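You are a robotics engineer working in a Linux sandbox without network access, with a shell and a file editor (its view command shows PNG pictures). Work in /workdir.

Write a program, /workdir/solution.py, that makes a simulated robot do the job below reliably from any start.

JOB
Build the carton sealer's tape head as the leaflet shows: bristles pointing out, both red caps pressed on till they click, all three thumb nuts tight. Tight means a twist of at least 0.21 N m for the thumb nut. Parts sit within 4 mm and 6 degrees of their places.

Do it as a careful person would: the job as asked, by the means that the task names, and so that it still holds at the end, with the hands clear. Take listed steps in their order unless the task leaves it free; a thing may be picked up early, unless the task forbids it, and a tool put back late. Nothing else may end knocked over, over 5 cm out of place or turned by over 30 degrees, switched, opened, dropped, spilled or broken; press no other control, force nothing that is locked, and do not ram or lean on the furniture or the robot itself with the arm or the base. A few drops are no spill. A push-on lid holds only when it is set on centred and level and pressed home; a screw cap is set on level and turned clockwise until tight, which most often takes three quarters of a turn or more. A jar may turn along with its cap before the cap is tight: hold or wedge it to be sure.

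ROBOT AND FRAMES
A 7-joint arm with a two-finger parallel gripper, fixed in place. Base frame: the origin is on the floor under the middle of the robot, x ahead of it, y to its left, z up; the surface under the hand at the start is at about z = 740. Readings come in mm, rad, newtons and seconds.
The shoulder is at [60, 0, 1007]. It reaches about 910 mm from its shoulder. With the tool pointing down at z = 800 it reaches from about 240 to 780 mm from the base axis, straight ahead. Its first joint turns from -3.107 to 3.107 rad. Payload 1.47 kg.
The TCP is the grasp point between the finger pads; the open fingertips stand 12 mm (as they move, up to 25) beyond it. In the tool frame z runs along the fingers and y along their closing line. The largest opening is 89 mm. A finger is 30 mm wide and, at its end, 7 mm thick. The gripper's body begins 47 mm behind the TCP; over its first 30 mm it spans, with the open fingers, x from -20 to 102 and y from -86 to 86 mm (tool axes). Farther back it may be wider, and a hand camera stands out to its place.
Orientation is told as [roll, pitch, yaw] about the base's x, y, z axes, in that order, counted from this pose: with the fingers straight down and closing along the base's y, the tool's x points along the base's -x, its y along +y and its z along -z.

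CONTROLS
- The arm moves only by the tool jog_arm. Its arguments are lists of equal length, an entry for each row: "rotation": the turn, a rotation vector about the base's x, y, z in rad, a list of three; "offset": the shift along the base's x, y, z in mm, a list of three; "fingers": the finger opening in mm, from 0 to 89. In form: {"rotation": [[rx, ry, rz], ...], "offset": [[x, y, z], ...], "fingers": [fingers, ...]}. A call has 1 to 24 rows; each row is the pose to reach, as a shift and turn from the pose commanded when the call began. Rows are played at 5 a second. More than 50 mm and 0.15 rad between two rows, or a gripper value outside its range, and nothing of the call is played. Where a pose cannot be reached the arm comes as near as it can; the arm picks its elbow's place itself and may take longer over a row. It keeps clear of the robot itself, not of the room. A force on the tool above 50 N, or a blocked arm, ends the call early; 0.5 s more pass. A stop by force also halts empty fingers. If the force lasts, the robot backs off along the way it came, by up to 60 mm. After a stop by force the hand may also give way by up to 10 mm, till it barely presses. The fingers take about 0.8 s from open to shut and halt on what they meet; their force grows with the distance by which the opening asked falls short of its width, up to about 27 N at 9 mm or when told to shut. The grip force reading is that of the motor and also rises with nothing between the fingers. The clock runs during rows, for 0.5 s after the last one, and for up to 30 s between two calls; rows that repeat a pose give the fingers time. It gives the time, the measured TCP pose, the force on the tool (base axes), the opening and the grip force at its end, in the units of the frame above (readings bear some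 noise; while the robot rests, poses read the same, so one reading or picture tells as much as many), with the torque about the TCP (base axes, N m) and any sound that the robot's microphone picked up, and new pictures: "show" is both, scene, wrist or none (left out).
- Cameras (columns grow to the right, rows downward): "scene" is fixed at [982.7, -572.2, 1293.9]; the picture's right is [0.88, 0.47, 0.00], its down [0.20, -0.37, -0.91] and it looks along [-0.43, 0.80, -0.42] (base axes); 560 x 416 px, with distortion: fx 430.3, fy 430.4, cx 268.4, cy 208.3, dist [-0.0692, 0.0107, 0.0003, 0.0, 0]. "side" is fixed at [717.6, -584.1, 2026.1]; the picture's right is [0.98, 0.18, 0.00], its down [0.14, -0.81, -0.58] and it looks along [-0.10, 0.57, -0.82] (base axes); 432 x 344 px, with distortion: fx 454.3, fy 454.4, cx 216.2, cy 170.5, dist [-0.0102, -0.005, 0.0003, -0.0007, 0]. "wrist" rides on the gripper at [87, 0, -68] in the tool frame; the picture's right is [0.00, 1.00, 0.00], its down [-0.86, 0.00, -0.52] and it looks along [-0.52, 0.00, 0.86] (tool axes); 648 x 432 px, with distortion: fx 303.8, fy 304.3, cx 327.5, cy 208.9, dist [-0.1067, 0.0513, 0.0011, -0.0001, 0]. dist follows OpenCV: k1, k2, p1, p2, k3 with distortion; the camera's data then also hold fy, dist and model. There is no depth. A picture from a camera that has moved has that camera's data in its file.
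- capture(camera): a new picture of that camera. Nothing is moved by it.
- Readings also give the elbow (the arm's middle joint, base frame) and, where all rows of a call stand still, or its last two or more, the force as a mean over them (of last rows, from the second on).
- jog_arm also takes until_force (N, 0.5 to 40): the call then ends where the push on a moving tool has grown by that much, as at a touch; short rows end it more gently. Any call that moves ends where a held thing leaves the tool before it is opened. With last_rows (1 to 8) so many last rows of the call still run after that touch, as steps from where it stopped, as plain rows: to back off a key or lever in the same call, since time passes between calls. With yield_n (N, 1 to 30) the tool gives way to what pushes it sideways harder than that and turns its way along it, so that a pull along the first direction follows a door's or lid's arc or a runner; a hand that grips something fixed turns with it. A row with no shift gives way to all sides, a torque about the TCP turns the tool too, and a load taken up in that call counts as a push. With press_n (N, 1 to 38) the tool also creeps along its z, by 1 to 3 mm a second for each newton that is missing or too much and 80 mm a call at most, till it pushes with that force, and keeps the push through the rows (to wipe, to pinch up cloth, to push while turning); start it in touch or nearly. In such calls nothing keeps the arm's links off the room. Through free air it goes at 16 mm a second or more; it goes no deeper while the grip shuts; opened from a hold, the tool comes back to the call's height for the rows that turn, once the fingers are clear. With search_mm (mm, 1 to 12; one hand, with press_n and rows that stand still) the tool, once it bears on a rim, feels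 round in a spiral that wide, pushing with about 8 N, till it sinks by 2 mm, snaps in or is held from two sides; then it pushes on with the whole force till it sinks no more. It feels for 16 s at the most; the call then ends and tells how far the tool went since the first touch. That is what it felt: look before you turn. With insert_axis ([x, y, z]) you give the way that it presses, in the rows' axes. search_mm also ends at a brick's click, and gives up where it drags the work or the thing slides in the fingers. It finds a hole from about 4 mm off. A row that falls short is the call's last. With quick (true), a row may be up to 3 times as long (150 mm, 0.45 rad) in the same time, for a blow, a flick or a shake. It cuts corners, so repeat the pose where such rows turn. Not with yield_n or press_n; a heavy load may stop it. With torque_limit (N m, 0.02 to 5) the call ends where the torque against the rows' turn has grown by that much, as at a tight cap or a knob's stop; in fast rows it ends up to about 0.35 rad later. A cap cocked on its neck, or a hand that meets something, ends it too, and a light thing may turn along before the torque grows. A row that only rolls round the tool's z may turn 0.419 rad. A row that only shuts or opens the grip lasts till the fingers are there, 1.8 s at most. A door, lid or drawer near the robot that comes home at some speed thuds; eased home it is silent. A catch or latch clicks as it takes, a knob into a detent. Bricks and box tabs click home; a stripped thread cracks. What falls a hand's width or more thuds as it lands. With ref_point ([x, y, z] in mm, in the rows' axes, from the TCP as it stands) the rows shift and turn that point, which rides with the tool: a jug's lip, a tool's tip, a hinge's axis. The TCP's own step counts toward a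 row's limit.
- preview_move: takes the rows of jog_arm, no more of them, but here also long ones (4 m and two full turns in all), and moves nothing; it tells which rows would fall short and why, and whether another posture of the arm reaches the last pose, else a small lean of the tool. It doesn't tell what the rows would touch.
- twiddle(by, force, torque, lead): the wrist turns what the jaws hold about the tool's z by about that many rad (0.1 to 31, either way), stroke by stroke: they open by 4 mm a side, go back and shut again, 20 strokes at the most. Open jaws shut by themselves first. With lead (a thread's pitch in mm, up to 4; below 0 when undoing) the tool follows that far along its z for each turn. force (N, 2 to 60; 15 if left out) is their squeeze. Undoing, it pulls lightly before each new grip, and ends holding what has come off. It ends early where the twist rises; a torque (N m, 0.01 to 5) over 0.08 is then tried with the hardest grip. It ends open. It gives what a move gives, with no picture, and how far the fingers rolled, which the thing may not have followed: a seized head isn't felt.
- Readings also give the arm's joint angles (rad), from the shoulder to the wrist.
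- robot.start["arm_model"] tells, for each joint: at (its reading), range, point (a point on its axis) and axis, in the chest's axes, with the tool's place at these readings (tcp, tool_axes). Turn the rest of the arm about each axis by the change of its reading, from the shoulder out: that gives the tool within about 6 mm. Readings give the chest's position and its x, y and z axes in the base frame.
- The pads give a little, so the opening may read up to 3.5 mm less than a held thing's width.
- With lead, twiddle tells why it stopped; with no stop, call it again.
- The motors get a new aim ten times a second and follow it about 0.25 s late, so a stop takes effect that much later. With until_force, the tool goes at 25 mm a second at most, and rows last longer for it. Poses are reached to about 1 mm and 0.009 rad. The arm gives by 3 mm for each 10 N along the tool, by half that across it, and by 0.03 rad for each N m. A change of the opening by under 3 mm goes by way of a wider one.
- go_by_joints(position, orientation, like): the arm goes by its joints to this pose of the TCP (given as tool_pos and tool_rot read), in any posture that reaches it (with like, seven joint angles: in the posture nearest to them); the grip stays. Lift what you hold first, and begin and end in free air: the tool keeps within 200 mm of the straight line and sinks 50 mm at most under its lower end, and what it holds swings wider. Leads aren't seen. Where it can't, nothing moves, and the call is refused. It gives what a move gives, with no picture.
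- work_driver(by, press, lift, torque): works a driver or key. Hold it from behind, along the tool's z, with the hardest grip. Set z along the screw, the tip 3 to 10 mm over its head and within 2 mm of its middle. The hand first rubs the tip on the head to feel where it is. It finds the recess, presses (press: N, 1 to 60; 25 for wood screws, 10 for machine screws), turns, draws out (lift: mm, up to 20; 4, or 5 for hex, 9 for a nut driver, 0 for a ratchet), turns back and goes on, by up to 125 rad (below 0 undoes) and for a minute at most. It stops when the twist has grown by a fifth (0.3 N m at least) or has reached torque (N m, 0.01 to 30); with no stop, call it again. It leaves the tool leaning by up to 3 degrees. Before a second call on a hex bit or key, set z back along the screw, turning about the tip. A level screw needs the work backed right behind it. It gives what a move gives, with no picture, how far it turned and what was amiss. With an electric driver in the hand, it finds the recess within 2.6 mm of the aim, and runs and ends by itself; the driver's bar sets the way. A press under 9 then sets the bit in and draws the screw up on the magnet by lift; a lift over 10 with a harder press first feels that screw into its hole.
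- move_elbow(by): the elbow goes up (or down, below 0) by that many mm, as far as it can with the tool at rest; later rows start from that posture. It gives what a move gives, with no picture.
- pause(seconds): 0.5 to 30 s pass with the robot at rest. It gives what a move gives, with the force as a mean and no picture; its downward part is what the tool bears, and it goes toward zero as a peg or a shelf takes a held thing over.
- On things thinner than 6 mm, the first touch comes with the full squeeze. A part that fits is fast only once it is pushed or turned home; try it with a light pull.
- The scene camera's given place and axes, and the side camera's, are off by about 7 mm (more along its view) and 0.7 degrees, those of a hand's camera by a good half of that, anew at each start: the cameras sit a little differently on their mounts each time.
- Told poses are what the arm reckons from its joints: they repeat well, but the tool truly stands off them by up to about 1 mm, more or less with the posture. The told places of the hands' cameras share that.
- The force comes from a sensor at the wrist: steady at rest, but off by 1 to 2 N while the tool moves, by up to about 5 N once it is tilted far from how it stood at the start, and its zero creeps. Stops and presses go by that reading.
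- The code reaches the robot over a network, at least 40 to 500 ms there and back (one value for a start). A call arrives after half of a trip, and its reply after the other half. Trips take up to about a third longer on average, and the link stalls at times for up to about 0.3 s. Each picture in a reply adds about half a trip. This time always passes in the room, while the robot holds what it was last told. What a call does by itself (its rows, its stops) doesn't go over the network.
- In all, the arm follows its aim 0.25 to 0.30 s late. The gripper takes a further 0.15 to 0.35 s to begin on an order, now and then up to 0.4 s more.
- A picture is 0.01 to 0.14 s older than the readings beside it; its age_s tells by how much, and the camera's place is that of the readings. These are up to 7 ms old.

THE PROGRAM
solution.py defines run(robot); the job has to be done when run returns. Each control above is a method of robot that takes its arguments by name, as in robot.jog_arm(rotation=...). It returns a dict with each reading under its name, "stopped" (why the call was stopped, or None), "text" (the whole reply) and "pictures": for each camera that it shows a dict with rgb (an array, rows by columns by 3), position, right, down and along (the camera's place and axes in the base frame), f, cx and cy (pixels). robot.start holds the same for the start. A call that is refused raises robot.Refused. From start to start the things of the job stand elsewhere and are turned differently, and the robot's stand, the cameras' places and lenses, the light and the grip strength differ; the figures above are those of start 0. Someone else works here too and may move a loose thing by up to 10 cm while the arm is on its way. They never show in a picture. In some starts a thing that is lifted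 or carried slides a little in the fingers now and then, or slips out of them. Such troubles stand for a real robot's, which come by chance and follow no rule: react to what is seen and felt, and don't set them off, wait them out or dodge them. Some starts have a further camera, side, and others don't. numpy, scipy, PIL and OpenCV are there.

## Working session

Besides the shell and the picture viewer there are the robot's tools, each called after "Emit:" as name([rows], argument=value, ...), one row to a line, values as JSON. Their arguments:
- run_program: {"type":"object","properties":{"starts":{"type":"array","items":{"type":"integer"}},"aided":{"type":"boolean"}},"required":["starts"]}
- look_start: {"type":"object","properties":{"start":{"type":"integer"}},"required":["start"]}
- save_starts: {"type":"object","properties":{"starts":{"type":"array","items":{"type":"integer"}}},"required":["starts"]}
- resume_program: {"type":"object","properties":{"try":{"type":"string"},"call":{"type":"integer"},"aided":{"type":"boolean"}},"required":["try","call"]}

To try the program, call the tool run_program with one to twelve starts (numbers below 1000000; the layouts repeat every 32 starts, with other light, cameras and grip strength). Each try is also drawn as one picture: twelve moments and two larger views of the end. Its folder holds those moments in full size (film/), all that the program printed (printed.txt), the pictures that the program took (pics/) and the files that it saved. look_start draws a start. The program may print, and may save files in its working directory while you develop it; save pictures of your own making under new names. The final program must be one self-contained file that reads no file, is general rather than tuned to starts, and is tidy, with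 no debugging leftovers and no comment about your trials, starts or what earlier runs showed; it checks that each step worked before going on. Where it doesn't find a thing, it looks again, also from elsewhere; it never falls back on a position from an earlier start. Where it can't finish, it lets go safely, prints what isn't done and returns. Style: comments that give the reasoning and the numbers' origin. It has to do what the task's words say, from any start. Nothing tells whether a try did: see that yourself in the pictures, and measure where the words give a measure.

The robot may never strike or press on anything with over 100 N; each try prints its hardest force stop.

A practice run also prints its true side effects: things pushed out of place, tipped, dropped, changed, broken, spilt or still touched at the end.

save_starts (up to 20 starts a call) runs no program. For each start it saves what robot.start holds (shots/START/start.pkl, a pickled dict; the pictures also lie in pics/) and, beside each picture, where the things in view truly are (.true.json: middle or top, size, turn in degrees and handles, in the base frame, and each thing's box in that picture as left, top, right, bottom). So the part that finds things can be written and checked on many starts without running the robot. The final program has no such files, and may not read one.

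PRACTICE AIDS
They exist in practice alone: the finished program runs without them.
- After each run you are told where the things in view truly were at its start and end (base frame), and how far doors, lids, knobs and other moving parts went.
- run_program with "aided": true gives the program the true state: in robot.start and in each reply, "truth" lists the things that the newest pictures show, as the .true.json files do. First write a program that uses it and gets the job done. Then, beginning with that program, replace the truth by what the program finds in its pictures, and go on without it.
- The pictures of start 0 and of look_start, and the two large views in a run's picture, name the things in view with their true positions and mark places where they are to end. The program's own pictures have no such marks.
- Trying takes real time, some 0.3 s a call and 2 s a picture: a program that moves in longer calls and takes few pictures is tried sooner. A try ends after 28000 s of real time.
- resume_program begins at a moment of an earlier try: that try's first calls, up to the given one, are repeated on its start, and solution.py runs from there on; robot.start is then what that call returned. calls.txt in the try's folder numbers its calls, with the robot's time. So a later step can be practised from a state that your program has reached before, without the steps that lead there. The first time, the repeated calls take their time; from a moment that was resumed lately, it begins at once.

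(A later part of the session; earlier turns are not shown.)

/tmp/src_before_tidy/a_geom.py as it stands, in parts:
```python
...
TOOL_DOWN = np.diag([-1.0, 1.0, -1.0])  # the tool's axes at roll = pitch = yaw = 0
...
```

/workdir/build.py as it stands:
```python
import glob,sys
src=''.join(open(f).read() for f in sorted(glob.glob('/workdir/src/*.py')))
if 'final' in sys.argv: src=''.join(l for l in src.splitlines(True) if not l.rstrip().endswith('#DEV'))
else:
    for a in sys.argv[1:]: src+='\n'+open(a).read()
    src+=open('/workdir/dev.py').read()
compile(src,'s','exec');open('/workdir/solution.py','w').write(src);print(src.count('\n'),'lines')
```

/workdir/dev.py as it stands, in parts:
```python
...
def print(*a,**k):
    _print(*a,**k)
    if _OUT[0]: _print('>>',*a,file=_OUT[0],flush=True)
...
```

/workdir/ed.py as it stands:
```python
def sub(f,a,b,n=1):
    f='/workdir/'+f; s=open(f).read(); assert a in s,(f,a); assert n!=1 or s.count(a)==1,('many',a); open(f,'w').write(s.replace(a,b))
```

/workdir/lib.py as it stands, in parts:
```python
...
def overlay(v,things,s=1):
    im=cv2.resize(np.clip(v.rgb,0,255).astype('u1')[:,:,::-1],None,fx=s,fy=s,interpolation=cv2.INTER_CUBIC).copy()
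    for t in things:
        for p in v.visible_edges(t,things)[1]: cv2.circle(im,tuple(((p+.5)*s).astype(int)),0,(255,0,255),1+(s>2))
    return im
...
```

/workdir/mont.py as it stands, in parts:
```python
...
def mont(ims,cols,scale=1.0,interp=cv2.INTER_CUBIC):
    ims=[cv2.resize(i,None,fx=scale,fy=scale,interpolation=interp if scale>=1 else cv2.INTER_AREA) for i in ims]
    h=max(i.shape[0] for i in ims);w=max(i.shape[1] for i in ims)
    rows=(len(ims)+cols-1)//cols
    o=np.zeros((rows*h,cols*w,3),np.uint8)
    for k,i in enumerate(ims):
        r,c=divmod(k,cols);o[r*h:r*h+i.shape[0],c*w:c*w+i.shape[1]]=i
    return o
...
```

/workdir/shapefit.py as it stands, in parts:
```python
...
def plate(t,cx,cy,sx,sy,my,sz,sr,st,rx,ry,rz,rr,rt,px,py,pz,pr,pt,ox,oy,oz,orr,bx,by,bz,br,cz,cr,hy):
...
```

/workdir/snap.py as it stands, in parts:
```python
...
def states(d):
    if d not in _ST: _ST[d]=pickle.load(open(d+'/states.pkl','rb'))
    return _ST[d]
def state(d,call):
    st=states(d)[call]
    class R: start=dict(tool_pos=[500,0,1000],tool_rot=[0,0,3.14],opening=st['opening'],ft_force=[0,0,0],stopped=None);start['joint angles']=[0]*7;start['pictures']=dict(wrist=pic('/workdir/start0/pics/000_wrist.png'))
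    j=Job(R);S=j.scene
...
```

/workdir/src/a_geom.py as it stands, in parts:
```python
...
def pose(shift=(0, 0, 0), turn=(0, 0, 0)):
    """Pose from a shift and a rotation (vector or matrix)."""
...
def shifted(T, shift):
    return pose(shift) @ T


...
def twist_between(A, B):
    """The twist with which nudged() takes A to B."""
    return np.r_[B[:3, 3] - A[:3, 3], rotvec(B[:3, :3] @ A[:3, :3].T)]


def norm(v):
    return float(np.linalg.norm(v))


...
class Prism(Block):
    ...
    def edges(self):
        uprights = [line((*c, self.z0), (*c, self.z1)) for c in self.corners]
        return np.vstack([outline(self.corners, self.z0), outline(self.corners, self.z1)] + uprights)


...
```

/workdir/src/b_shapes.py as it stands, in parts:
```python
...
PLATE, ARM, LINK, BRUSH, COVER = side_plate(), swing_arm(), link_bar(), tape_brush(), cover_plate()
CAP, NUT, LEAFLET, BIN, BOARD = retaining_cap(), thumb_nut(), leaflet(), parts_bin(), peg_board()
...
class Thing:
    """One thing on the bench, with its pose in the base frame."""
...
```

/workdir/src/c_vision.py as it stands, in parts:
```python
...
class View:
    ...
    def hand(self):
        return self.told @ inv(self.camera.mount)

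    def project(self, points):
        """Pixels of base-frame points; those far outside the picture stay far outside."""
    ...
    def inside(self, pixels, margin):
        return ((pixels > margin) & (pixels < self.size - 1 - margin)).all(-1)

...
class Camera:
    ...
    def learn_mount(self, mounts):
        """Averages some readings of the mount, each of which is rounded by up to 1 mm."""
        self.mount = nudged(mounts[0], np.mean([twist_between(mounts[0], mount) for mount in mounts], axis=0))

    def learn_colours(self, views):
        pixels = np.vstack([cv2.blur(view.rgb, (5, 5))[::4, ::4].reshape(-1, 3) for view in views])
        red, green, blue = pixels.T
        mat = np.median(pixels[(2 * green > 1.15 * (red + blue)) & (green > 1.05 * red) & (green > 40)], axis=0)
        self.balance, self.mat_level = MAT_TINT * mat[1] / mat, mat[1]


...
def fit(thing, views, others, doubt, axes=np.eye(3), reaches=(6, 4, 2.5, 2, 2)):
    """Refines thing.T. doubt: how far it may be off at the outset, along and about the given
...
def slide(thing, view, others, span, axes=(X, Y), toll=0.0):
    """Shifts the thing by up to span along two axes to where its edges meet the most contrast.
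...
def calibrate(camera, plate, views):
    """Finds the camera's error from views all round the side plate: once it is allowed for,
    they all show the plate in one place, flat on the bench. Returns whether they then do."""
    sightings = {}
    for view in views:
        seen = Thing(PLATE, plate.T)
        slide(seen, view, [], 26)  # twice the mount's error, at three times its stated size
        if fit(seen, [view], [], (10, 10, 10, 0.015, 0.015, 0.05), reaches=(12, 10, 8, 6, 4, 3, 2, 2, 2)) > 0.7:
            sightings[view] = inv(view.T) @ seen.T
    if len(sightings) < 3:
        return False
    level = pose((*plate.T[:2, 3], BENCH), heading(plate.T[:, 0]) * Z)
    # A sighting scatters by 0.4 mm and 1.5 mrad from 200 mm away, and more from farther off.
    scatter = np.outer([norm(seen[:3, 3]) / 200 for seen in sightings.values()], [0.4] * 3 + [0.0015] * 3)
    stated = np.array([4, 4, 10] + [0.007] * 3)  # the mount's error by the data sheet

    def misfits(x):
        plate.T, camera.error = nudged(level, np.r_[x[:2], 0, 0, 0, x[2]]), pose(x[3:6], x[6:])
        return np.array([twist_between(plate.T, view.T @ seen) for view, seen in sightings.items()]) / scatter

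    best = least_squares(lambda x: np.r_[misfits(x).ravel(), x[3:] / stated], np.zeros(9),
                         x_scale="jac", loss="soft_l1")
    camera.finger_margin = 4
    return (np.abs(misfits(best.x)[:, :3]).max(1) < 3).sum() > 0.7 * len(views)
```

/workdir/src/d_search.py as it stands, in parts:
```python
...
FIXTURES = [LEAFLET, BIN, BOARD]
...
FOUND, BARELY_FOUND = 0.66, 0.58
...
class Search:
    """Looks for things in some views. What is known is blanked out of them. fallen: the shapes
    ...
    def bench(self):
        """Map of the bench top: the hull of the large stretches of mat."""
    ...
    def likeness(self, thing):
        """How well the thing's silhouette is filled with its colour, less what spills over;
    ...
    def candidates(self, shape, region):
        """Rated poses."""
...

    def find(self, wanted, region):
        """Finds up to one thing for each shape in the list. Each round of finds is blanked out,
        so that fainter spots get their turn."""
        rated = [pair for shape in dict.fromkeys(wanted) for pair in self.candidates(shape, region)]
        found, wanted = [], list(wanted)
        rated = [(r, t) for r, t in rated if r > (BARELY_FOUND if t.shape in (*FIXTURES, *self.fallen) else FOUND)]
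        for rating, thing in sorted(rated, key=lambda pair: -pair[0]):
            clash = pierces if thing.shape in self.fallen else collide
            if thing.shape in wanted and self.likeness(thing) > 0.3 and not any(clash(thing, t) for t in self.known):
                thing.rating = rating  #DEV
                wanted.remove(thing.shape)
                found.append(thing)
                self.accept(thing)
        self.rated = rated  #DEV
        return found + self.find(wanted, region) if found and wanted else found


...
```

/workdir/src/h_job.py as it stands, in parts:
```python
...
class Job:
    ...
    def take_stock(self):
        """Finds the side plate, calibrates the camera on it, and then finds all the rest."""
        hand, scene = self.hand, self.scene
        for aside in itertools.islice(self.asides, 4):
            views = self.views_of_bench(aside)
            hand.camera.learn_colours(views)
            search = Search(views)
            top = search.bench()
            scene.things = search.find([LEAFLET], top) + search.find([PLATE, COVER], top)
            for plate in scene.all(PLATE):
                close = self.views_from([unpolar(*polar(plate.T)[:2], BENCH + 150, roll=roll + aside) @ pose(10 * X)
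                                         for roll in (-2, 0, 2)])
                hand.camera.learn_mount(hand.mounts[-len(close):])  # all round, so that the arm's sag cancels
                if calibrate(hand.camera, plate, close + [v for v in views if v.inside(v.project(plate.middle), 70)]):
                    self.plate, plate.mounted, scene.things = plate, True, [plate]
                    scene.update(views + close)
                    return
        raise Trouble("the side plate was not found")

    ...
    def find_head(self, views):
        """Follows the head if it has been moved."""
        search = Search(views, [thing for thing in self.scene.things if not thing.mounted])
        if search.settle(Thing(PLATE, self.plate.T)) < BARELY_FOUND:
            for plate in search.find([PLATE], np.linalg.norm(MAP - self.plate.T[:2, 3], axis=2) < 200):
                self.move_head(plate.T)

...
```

```bash
cd /workdir && export OMP_NUM_THREADS=1 OPENBLAS_NUM_THREADS=1 && cat > t_pre.py <<'E'
"""t_pre.py rundirs: ratings of plate/cover/leaflet before calibration"""
from snap import *
for d in sys.argv[1:]:
    ks=sorted(states(d));j,V=state(d,ks[-1]);cam=j.hand.camera;err=twist_between(pose(),cam.error);cam.error=pose();cam.finger_margin=20
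    views=[V[k] for k in ks[:10]];s=Search(views);top=s.bench();lf=s.find([LEAFLET],top);l=max([r for r,t in s.candidates(LEAFLET,top)],default=0) if not lf else lf[0].rating
    R=sorted([(round(float(r),2),t.shape.name[:5],round(norm(t.middle-j.plate.middle)),round(float(s.likeness(t)),2)) for sh in (PLATE,COVER) for r,t in s.candidates(sh,top) if r>0],reverse=True)
    print(d[5:],err[:3].round(),(1e3*err[3:]).round(),'leaf %.2f'%l,R[:5],flush=True)
E
(python3 t_pre.py runs/014_start{57,40,49,50,52,53} > /tmp/p1.txt 2>&1 &) ; python3 t_pre.py runs/014_start{54,56,59,60,61,63}; sleep 10; cat /tmp/p1.txt
```

```text
014_start54 [-1. -1. -8.] [ 8.  5. -6.] leaf 0.70 [(0.74, 'side ', 6, 0.91), (0.74, 'side ', 5, 0.91), (0.74, 'cover', 314, 0.88), (0.74, 'cover', 314, 0.88), (0.74, 'cover', 314, 0.88)]
014_start56 [-3.  3.  5.] [-2.  3. -4.] leaf 0.67 [(0.85, 'cover', 372, 0.95), (0.85, 'cover', 372, 0.95), (0.85, 'cover', 372, 0.95), (0.85, 'cover', 372, 0.95), (0.85, 'cover', 372, 0.95)]
014_start59 [2. 0. 2.] [ 0. -4. -1.] leaf 0.81 [(0.87, 'cover', 344, 0.89), (0.87, 'cover', 344, 0.89), (0.87, 'cover', 344, 0.89), (0.86, 'side ', 1, 0.95), (0.86, 'side ', 1, 0.95)]
014_start60 [-3.  3. -8.] [-2. 13.  3.] leaf 0.62 [(0.79, 'cover', 479, 0.92), (0.79, 'cover', 479, 0.92), (0.78, 'cover', 479, 0.93), (0.78, 'cover', 479, 0.91), (0.76, 'cover', 479, 0.92)]
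014_start61 [-1. -1. -5.] [3. 8. 0.] leaf 0.83 [(0.82, 'cover', 346, 0.91), (0.82, 'cover', 346, 0.91), (0.82, 'cover', 346, 0.91), (0.78, 'cover', 345, 0.91), (0.76, 'cover', 345, 0.91)]
014_start63 [-1. -0. -9.] [-4. -3. -3.] leaf 0.76 [(0.88, 'cover', 342, 0.9), (0.88, 'cover', 342, 0.9), (0.88, 'cover', 342, 0.9), (0.88, 'cover', 342, 0.9), (0.87, 'cover', 342, 0.9)]
014_start57 [ -2.   2. -16.] [ 4. -5.  0.] leaf 0.70 [(0.75, 'cover', 383, 0.85), (0.74, 'cover', 383, 0.85), (0.74, 'cover', 383, 0.85), (0.72, 'cover', 383, 0.84), (0.71, 'cover', 383, 0.84)]
014_start40 [-2. -2.  3.] [ 3.  4. -4.] leaf 0.80 [(0.9, 'cover', 475, 0.88), (0.9, 'cover', 475, 0.88), (0.9, 'cover', 475, 0.88), (0.9, 'cover', 475, 0.88), (0.8, 'side ', 2, 0.92)]
014_start49 [-2. -1.  3.] [ 2. -6. -4.] leaf 0.93 [(0.9, 'cover', 457, 0.93), (0.9, 'cover', 457, 0.93), (0.89, 'cover', 457, 0.93), (0.89, 'cover', 457, 0.93), (0.89, 'cover', 457, 0.93)]
014_start50 [ 2. -2. -4.] [-1.  6. -4.] leaf 0.71 [(0.69, 'cover', 393, 0.85), (0.68, 'cover', 393, 0.85), (0.67, 'side ', 3, 0.87), (0.67, 'cover', 390, 0.87), (0.67, 'cover', 390, 0.86)]
014_start52 [-1.  1.  4.] [6. 1. 2.] leaf 0.84 [(0.95, 'cover', 470, 0.93), (0.95, 'cover', 470, 0.93), (0.95, 'cover', 470, 0.93), (0.94, 'cover', 470, 0.93), (0.79, 'side ', 1, 0.9)]
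014_start53 [ 0.  2. -8.] [-3. -5. -3.] leaf 0.80 [(0.9, 'cover', 315, 0.93), (0.89, 'cover', 315, 0.93), (0.89, 'cover', 315, 0.93), (0.88, 'cover', 315, 0.93), (0.88, 'cover', 315, 0.93)]
```

```bash
cd /workdir && export OMP_NUM_THREADS=1 OPENBLAS_NUM_THREADS=1 && sed -i "s/,R\[:5\],flush/,'plate',[r for r in R if r[1]=='side ' and r[2]<30][:1],'other',[r for r in R if r[1]=='side ' and r[2]>=30][:1],'cover at plate',[r for r in R if r[1]=='cover' and r[2]<60][:1],flush/" t_pre.py && cat > /tmp/e4.py <<'E'
import sys;sys.path.insert(0,'/workdir')
from ed import sub
f='src/d_search.py'
sub(f,'def find(self, wanted, region):','def find(self, wanted, region, allowance=0.0):')
sub(f,'''        so that fainter spots get their turn."""''','''        so that fainter spots get their turn. The allowance is added to each rating."""''')
sub(f,'''        rated = [pair for shape in dict.fromkeys(wanted) for pair in self.candidates(shape, region)]
        found, wanted = [], list(wanted)
        rated = [(r, t) for r, t in rated if r > (BARELY_FOUND if t.shape in (*FIXTURES, *self.fallen) else FOUND)]
''','''        rated = [(rating, thing) for shape in dict.fromkeys(wanted) for rating, thing in self.candidates(shape, region)
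                 if rating + allowance > (BARELY_FOUND if shape in (*FIXTURES, *self.fallen) else FOUND)]
        found, wanted = [], list(wanted)
''')
sub(f,'found + self.find(wanted, region) if','found + self.find(wanted, region, allowance) if')
sub('src/h_job.py','''            scene.things = search.find([LEAFLET], top) + search.find([PLATE, COVER], top)
''','''            # Till the camera is calibrated, the views disagree on up to half the edges.
            scene.things = search.find([LEAFLET], top, 0.1) + search.find([PLATE, COVER], top, 0.18)
''')
sub('src/h_job.py','''axis=2) < 200):''','''axis=2) < 200, 0.08):''')
E
python3 /tmp/e4.py; (python3 t_pre.py runs/014_start{57,50,60,54,63,56} > /tmp/p1.txt 2>&1 &) ; python3 t_stock.py runs/014_start57 runs/014_start50; cat /tmp/p1.txt
```

```text
014_start57 26 93s mount [ 83.21   0.04 -62.38] missing [] low [(0.84, 'link b'), (0.85, 'black ')] err [(1.6, 'swing '), (2.4, 'cover ')]
014_start50 13 72s mount [ 86.47  -0.21 -67.64] missing [] low [(0.74, 'tape b'), (0.76, 'black ')] err [(1.6, 'swing '), (1.8, 'cover ')]
014_start57 [ -2.   2. -16.] [ 4. -5.  0.] leaf 0.70 plate [(0.63, 'side ', 8, 0.83)] other [(0.48, 'side ', 380, 0.66)] cover at plate [(0.55, 'cover', 34, 0.76)]
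014_start50 [ 2. -2. -4.] [-1.  6. -4.] leaf 0.71 plate [(0.67, 'side ', 3, 0.87)] other [(0.47, 'side ', 389, 0.69)] cover at plate [(0.53, 'cover', 29, 0.74)]
014_start60 [-3.  3. -8.] [-2. 13.  3.] leaf 0.62 plate [(0.67, 'side ', 2, 0.88)] other [(0.48, 'side ', 475, 0.74)] cover at plate [(0.57, 'cover', 34, 0.82)]
014_start54 [-1. -1. -8.] [ 8.  5. -6.] leaf 0.70 plate [(0.74, 'side ', 6, 0.91)] other [(0.5, 'side ', 313, 0.7)] cover at plate [(0.56, 'cover', 27, 0.79)]
014_start63 [-1. -0. -9.] [-4. -3. -3.] leaf 0.76 plate [(0.77, 'side ', 1, 0.91)] other [(0.53, 'side ', 341, 0.71)] cover at plate [(0.64, 'cover', 33, 0.83)]
014_start56 [-3.  3.  5.] [-2.  3. -4.] leaf 0.67 plate [(0.82, 'side ', 5, 0.95)] other [(0.45, 'side ', 372, 0.69)] cover at plate [(0.57, 'cover', 24, 0.8)]
```

```bash
cd /workdir && export OMP_NUM_THREADS=1 OPENBLAS_NUM_THREADS=1 && cat > t_cal2.py <<'E'
from snap import *
for d in sys.argv[1:]:
    ks=sorted(states(d));j,V=state(d,ks[0]);cam=j.hand.camera;cam.error=pose();cam.finger_margin=20;L=V.L
    def told(k): o=[l[2] for l in L[:k+1] if isinstance(l[2],dict) and 'tool_pos' in l[2]][-1];return pose(o['tool_pos'],Rotation.from_euler('xyz',o['tool_rot']).as_matrix()@TOOL_DOWN)
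    cam.learn_mount([inv(told(k))@V[k].told for k in ks[10:13]])
    views=[V[k] for k in ks[:10]];cam.learn_colours(views);s=Search(views);top=s.bench();th=s.find([LEAFLET],top,.1)+s.find([PLATE,COVER],top,.18)
    plate=[t for t in th if t.shape is PLATE][0];vs=[V[k] for k in ks[10:13]]+[v for v in views if v.inside(v.project(plate.middle), 70)];O=[]
    for view in vs:
        seen = Thing(PLATE, plate.T);slide(seen, view, [], 26);a=seen.T
        sc=fit(seen, [view], [], (10, 10, 10, 0.015, 0.015, 0.05), reaches=(12, 10, 8, 6, 4, 3, 2, 2, 2));print('  ',round(sc,2),twist_between(plate.T,a)[:3],twist_between(plate.T,seen.T));O.append(overlay(view,[seen]))
    print(d,calibrate(cam,plate,vs),twist_between(pose(),cam.error))
    cv2.imwrite('/tmp/a.png',mont(O,3))
E
python3 t_cal2.py runs/014_start57
```

```text
   0.49 [0.   6.54 0.  ] [-0.65  7.55 -6.06  0.01 -0.02 -0.02]
   0.36 [-1.58  7.92  0.  ] [-2.76  4.77 -7.41 -0.   -0.    0.01]
   0.51 [0.   8.14 0.  ] [-0.01  9.59 -6.9   0.01  0.01 -0.02]
   0.7 [7.82 0.   0.  ] [  1.66   4.1  -10.99   0.01   0.02  -0.03]
   0.94 [ 3.31 13.25  0.  ] [  2.99   6.97 -15.34  -0.01   0.    -0.03]
   0.76 [-9.13  3.04  0.  ] [ -0.68   3.55 -17.49  -0.01  -0.03  -0.03]
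   0.72 [ -3.54 -10.61   0.  ] [ -3.96   3.33 -18.12  -0.     0.    -0.03]
runs/014_start57 False [ -0.99   3.37 -16.81   0.01  -0.01   0.  ]
```

View /tmp/a.png

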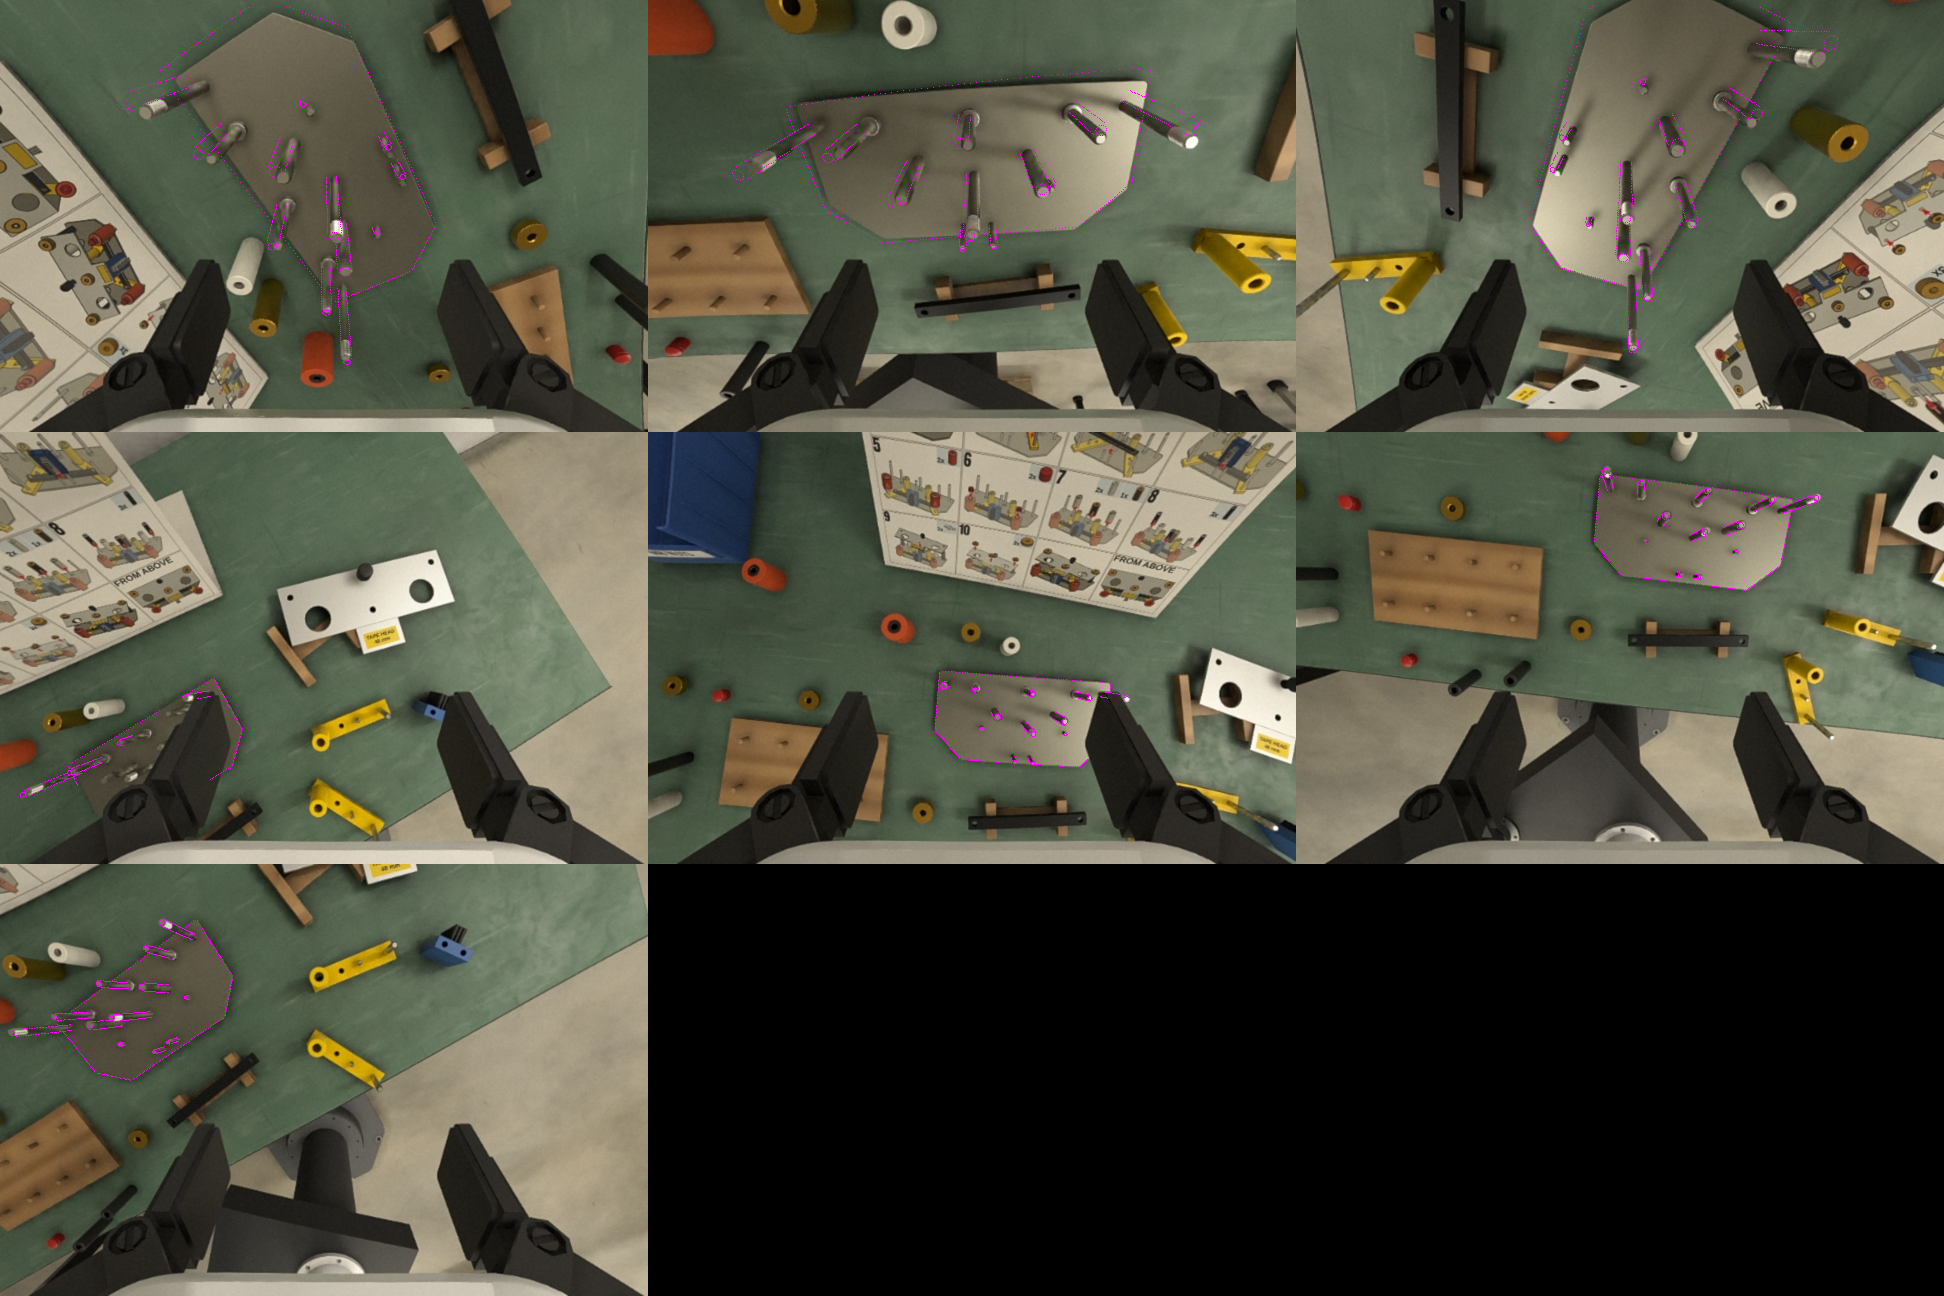

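```bash
cd /workdir && export OMP_NUM_THREADS=1 OPENBLAS_NUM_THREADS=1 && cat > /tmp/e5.py <<'E'
import sys;sys.path.insert(0,'/workdir')
from ed import sub
sub('src/c_vision.py','''    for view in views:
        seen = Thing(PLATE, plate.T)
        slide(seen, view, [], 26)  # twice the mount's error, at three times its stated size
        if fit(seen, [view], [], (10, 10, 10, 0.015, 0.015, 0.05), reaches=(12, 10, 8, 6, 4, 3, 2, 2, 2)) > 0.7:
            sightings[view] = inv(view.T) @ seen.T
''','''    for view in views:
        best = 0.7
        for height in (0, -10, 10, -20, 20):  # the mount errs most along the view
            seen = Thing(PLATE, shifted(plate.T, height * Z))
            slide(seen, view, [], 26)  # twice the mount's error across, at three times its stated size
            score = fit(seen, [view], [], (10, 10, 10, 0.015, 0.015, 0.05), reaches=(12, 10, 8, 6, 4, 3, 2, 2, 2))
            if score > best:
                best, sightings[view] = score, inv(view.T) @ seen.T
''')
sub('src/c_vision.py','''    best = least_squares(lambda x: np.r_[misfits(x).ravel(), x[3:] / stated], np.zeros(9),
                         x_scale="jac", loss="soft_l1")
''','''    result = least_squares(lambda x: np.r_[misfits(x).ravel(), x[3:] / stated], np.zeros(9),
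                           x_scale="jac", loss="soft_l1")
''')
sub('src/c_vision.py','misfits(best.x)','misfits(result.x)')
E
python3 /tmp/e5.py; cat > t_cal2.py <<'E'
"""t_cal2.py rundirs : calibration with made-up mount errors"""
from snap import *
rng=np.random.default_rng(len(sys.argv[1]))
for d in sys.argv[1:]:
  for n in range(3):
    ks=sorted(states(d));j,V=state(d,ks[-1]);cam=j.hand.camera;true=cam.error;P=state(d,ks[13 if '57' not in d else 26])[0].plate.T;cam.finger_margin=20;L=V.L
    e=np.r_[rng.normal(size=2)*5,(0,-22,22)[n],rng.normal(size=3)*.01]
    def told(k): o=[l[2] for l in L[:k+1] if isinstance(l[2],dict) and 'tool_pos' in l[2]][-1];return pose(o['tool_pos'],Rotation.from_euler('xyz',o['tool_rot']).as_matrix()@TOOL_DOWN)
    W={k:V[k] for k in ks[:13]};cam.error=pose()
    if n:
        for v in W.values(): v.told=v.told@true@inv(pose(e[:3],e[3:]))
    cam.learn_mount([inv(told(k))@W[k].told for k in ks[10:13]])
    views=[W[k] for k in ks[:10]];cam.learn_colours(views);s=Search(views);top=s.bench();th=s.find([LEAFLET],top,.1)+s.find([PLATE,COVER],top,.18)
    plate=[t for t in th if t.shape is PLATE]
    if not plate: print(d,n,'no plate');continue
    plate=plate[0];vs=[W[k] for k in ks[10:13]]+[v for v in views if v.inside(v.project(plate.middle), 70)];t0=time.time();p0=twist_between(P,plate.T)
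    ok=calibrate(cam,plate,vs)
    print(d[5:],n,[(t.shape.name[:4],round(float(t.rating),2)) for t in th],p0[[0,1,5]],ok,twist_between(pose(e[:3],e[3:]) if n else true,cam.error)[:3],twist_between(P,plate.T)[:2],'%.0fs'%(time.time()-t0),flush=True)
E
(python3 t_cal2.py runs/014_start{50,60,54,63} > /tmp/p1.txt 2>&1 &) ; python3 t_cal2.py runs/014_start{57,40,49,53}; sleep 5; cat /tmp/p1.txt
```

```text
014_start57 0 [('leaf', 0.7), ('cove', 0.75), ('side', 0.63)] [ 1.22 -7.87  0.04] True [-0.08  0.13 -0.09] [-0.09 -0.09] 5s
014_start57 1 [('leaf', 0.71), ('cove', 0.65), ('side', 0.54)] [ 4.77 -4.42  0.05] True [-0.18  0.22 -0.04] [-0.08 -0.1 ] 5s
014_start57 2 [('leaf', 0.74), ('side', 0.59), ('cove', 0.59)] [-1.52 10.82  0.06] True [-0.04  0.28 -0.27] [-0.06  0.05] 5s
014_start40 0 [('leaf', 0.8), ('cove', 0.9), ('side', 0.8)] [-2.37  0.15 -0.01] True [ 0.01  0.02 -0.01] [0.01 0.  ] 5s
014_start40 1 [('leaf', 0.71), ('cove', 0.81), ('side', 0.55)] [-4.32 -1.21 -0.03] True [ 0.06 -0.01  0.  ] [-0.02  0.04] 5s
014_start40 2 [('leaf', 0.68), ('cove', 0.73), ('side', 0.6)] [ 9.48 -7.15 -0.04] True [ 0.05  0.06 -0.06] [0.02 0.01] 6s
014_start49 0 [('leaf', 0.93), ('cove', 0.9), ('side', 0.78)] [-1.48 -2.78 -0.  ] True [-0.01  0.04  0.01] [ 0.01 -0.  ] 5s
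014_start49 1 [('leaf', 0.62), ('cove', 0.8), ('side', 0.58)] [-2.36  5.06  0.01] True [ 0.08 -0.08  0.02] [-0.    0.01] 5s
014_start49 2 [('leaf', 0.57), ('cove', 0.68), ('side', 0.61)] [5.65 4.44 0.01] True [-0.01 -0.06 -0.06] [0.01 0.04] 4s
014_start53 0 [('leaf', 0.8), ('cove', 0.9), ('side', 0.74)] [ 1.4  -1.59 -0.  ] True [ 0.05 -0.16 -0.06] [-0.06 -0.15] 5s
014_start53 1 [('leaf', 0.7), ('cove', 0.75), ('side', 0.56)] [-0.36 -4.7  -0.01] True [ 0.05 -0.17 -0.01] [-0.08 -0.14] 5s
014_start53 2 [('leaf', 0.68), ('cove', 0.69), ('side', 0.62)] [ 4.23 -1.15 -0.01] True [ 0.12 -0.16 -0.09] [-0.07 -0.15] 5s
014_start50 0 [('leaf', 0.71), ('cove', 0.69), ('side', 0.67)] [ 0.14  3.01 -0.  ] True [-0.    0.01 -0.  ] [0. 0.] 5s
014_start50 1 [('leaf', 0.64), ('cove', 0.72), ('side', 0.53)] [-1.16 -5.44 -0.  ] True [-0.27  0.05 -0.01] [ 0.03 -0.02] 5s
014_start50 2 [('leaf', 0.67), ('cove', 0.67), ('side', 0.56)] [ 3.07  1.81 -0.  ] True [-0.01  0.01 -0.02] [0.01 0.  ] 5s
014_start60 0 [('leaf', 0.62), ('cove', 0.79), ('side', 0.67)] [ 1.08  1.91 -0.  ] True [-0.    0.01 -0.  ] [0.01 0.02] 5s
014_start60 1 [('leaf', 0.63), ('cove', 0.69), ('side', 0.56)] [-0.95 -8.99  0.  ] True [-0.09  0.03  0.05] [-0.   -0.01] 4s
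014_start60 2 [('leaf', 0.59), ('cove', 0.69), ('side', 0.61)] [12.16  0.14 -0.01] True [ 0.04  0.1  -0.02] [0.01 0.01] 6s
014_start54 0 [('leaf', 0.7), ('cove', 0.74), ('side', 0.74)] [-4.76 -1.03  0.03] True [ 0.12 -0.14 -0.07] [-0.06  0.02] 6s
014_start54 1 [('leaf', 0.63), ('cove', 0.67), ('side', 0.61)] [-7.37  1.11  0.03] True [ 0.07 -0.07 -0.  ] [-0.02 -0.02] 5s
014_start54 2 [('leaf', 0.67), ('cove', 0.82), ('side', 0.62)] [5.52 5.97 0.05] True [-0.07  0.06 -0.02] [0. 0.] 5s
014_start63 0 [('leaf', 0.76), ('cove', 0.88), ('side', 0.77)] [-0.38 -0.67 -0.  ] True [-0.01  0.06  0.05] [-0.11  0.04] 5s
014_start63 1 [('leaf', 0.59), ('cove', 0.68), ('side', 0.58)] [ 2.56 -5.94 -0.02] True [-0.08  0.05  0.05] [-0.11  0.03] 5s
```

```bash
cd /workdir && python3 build.py && rm -rf runs/015_src && cp -r src runs/015_src; df -h /workdir | tail -1
```

```text
1985 lines
/dev/vda        252G  4.0G   78G   5% /
```

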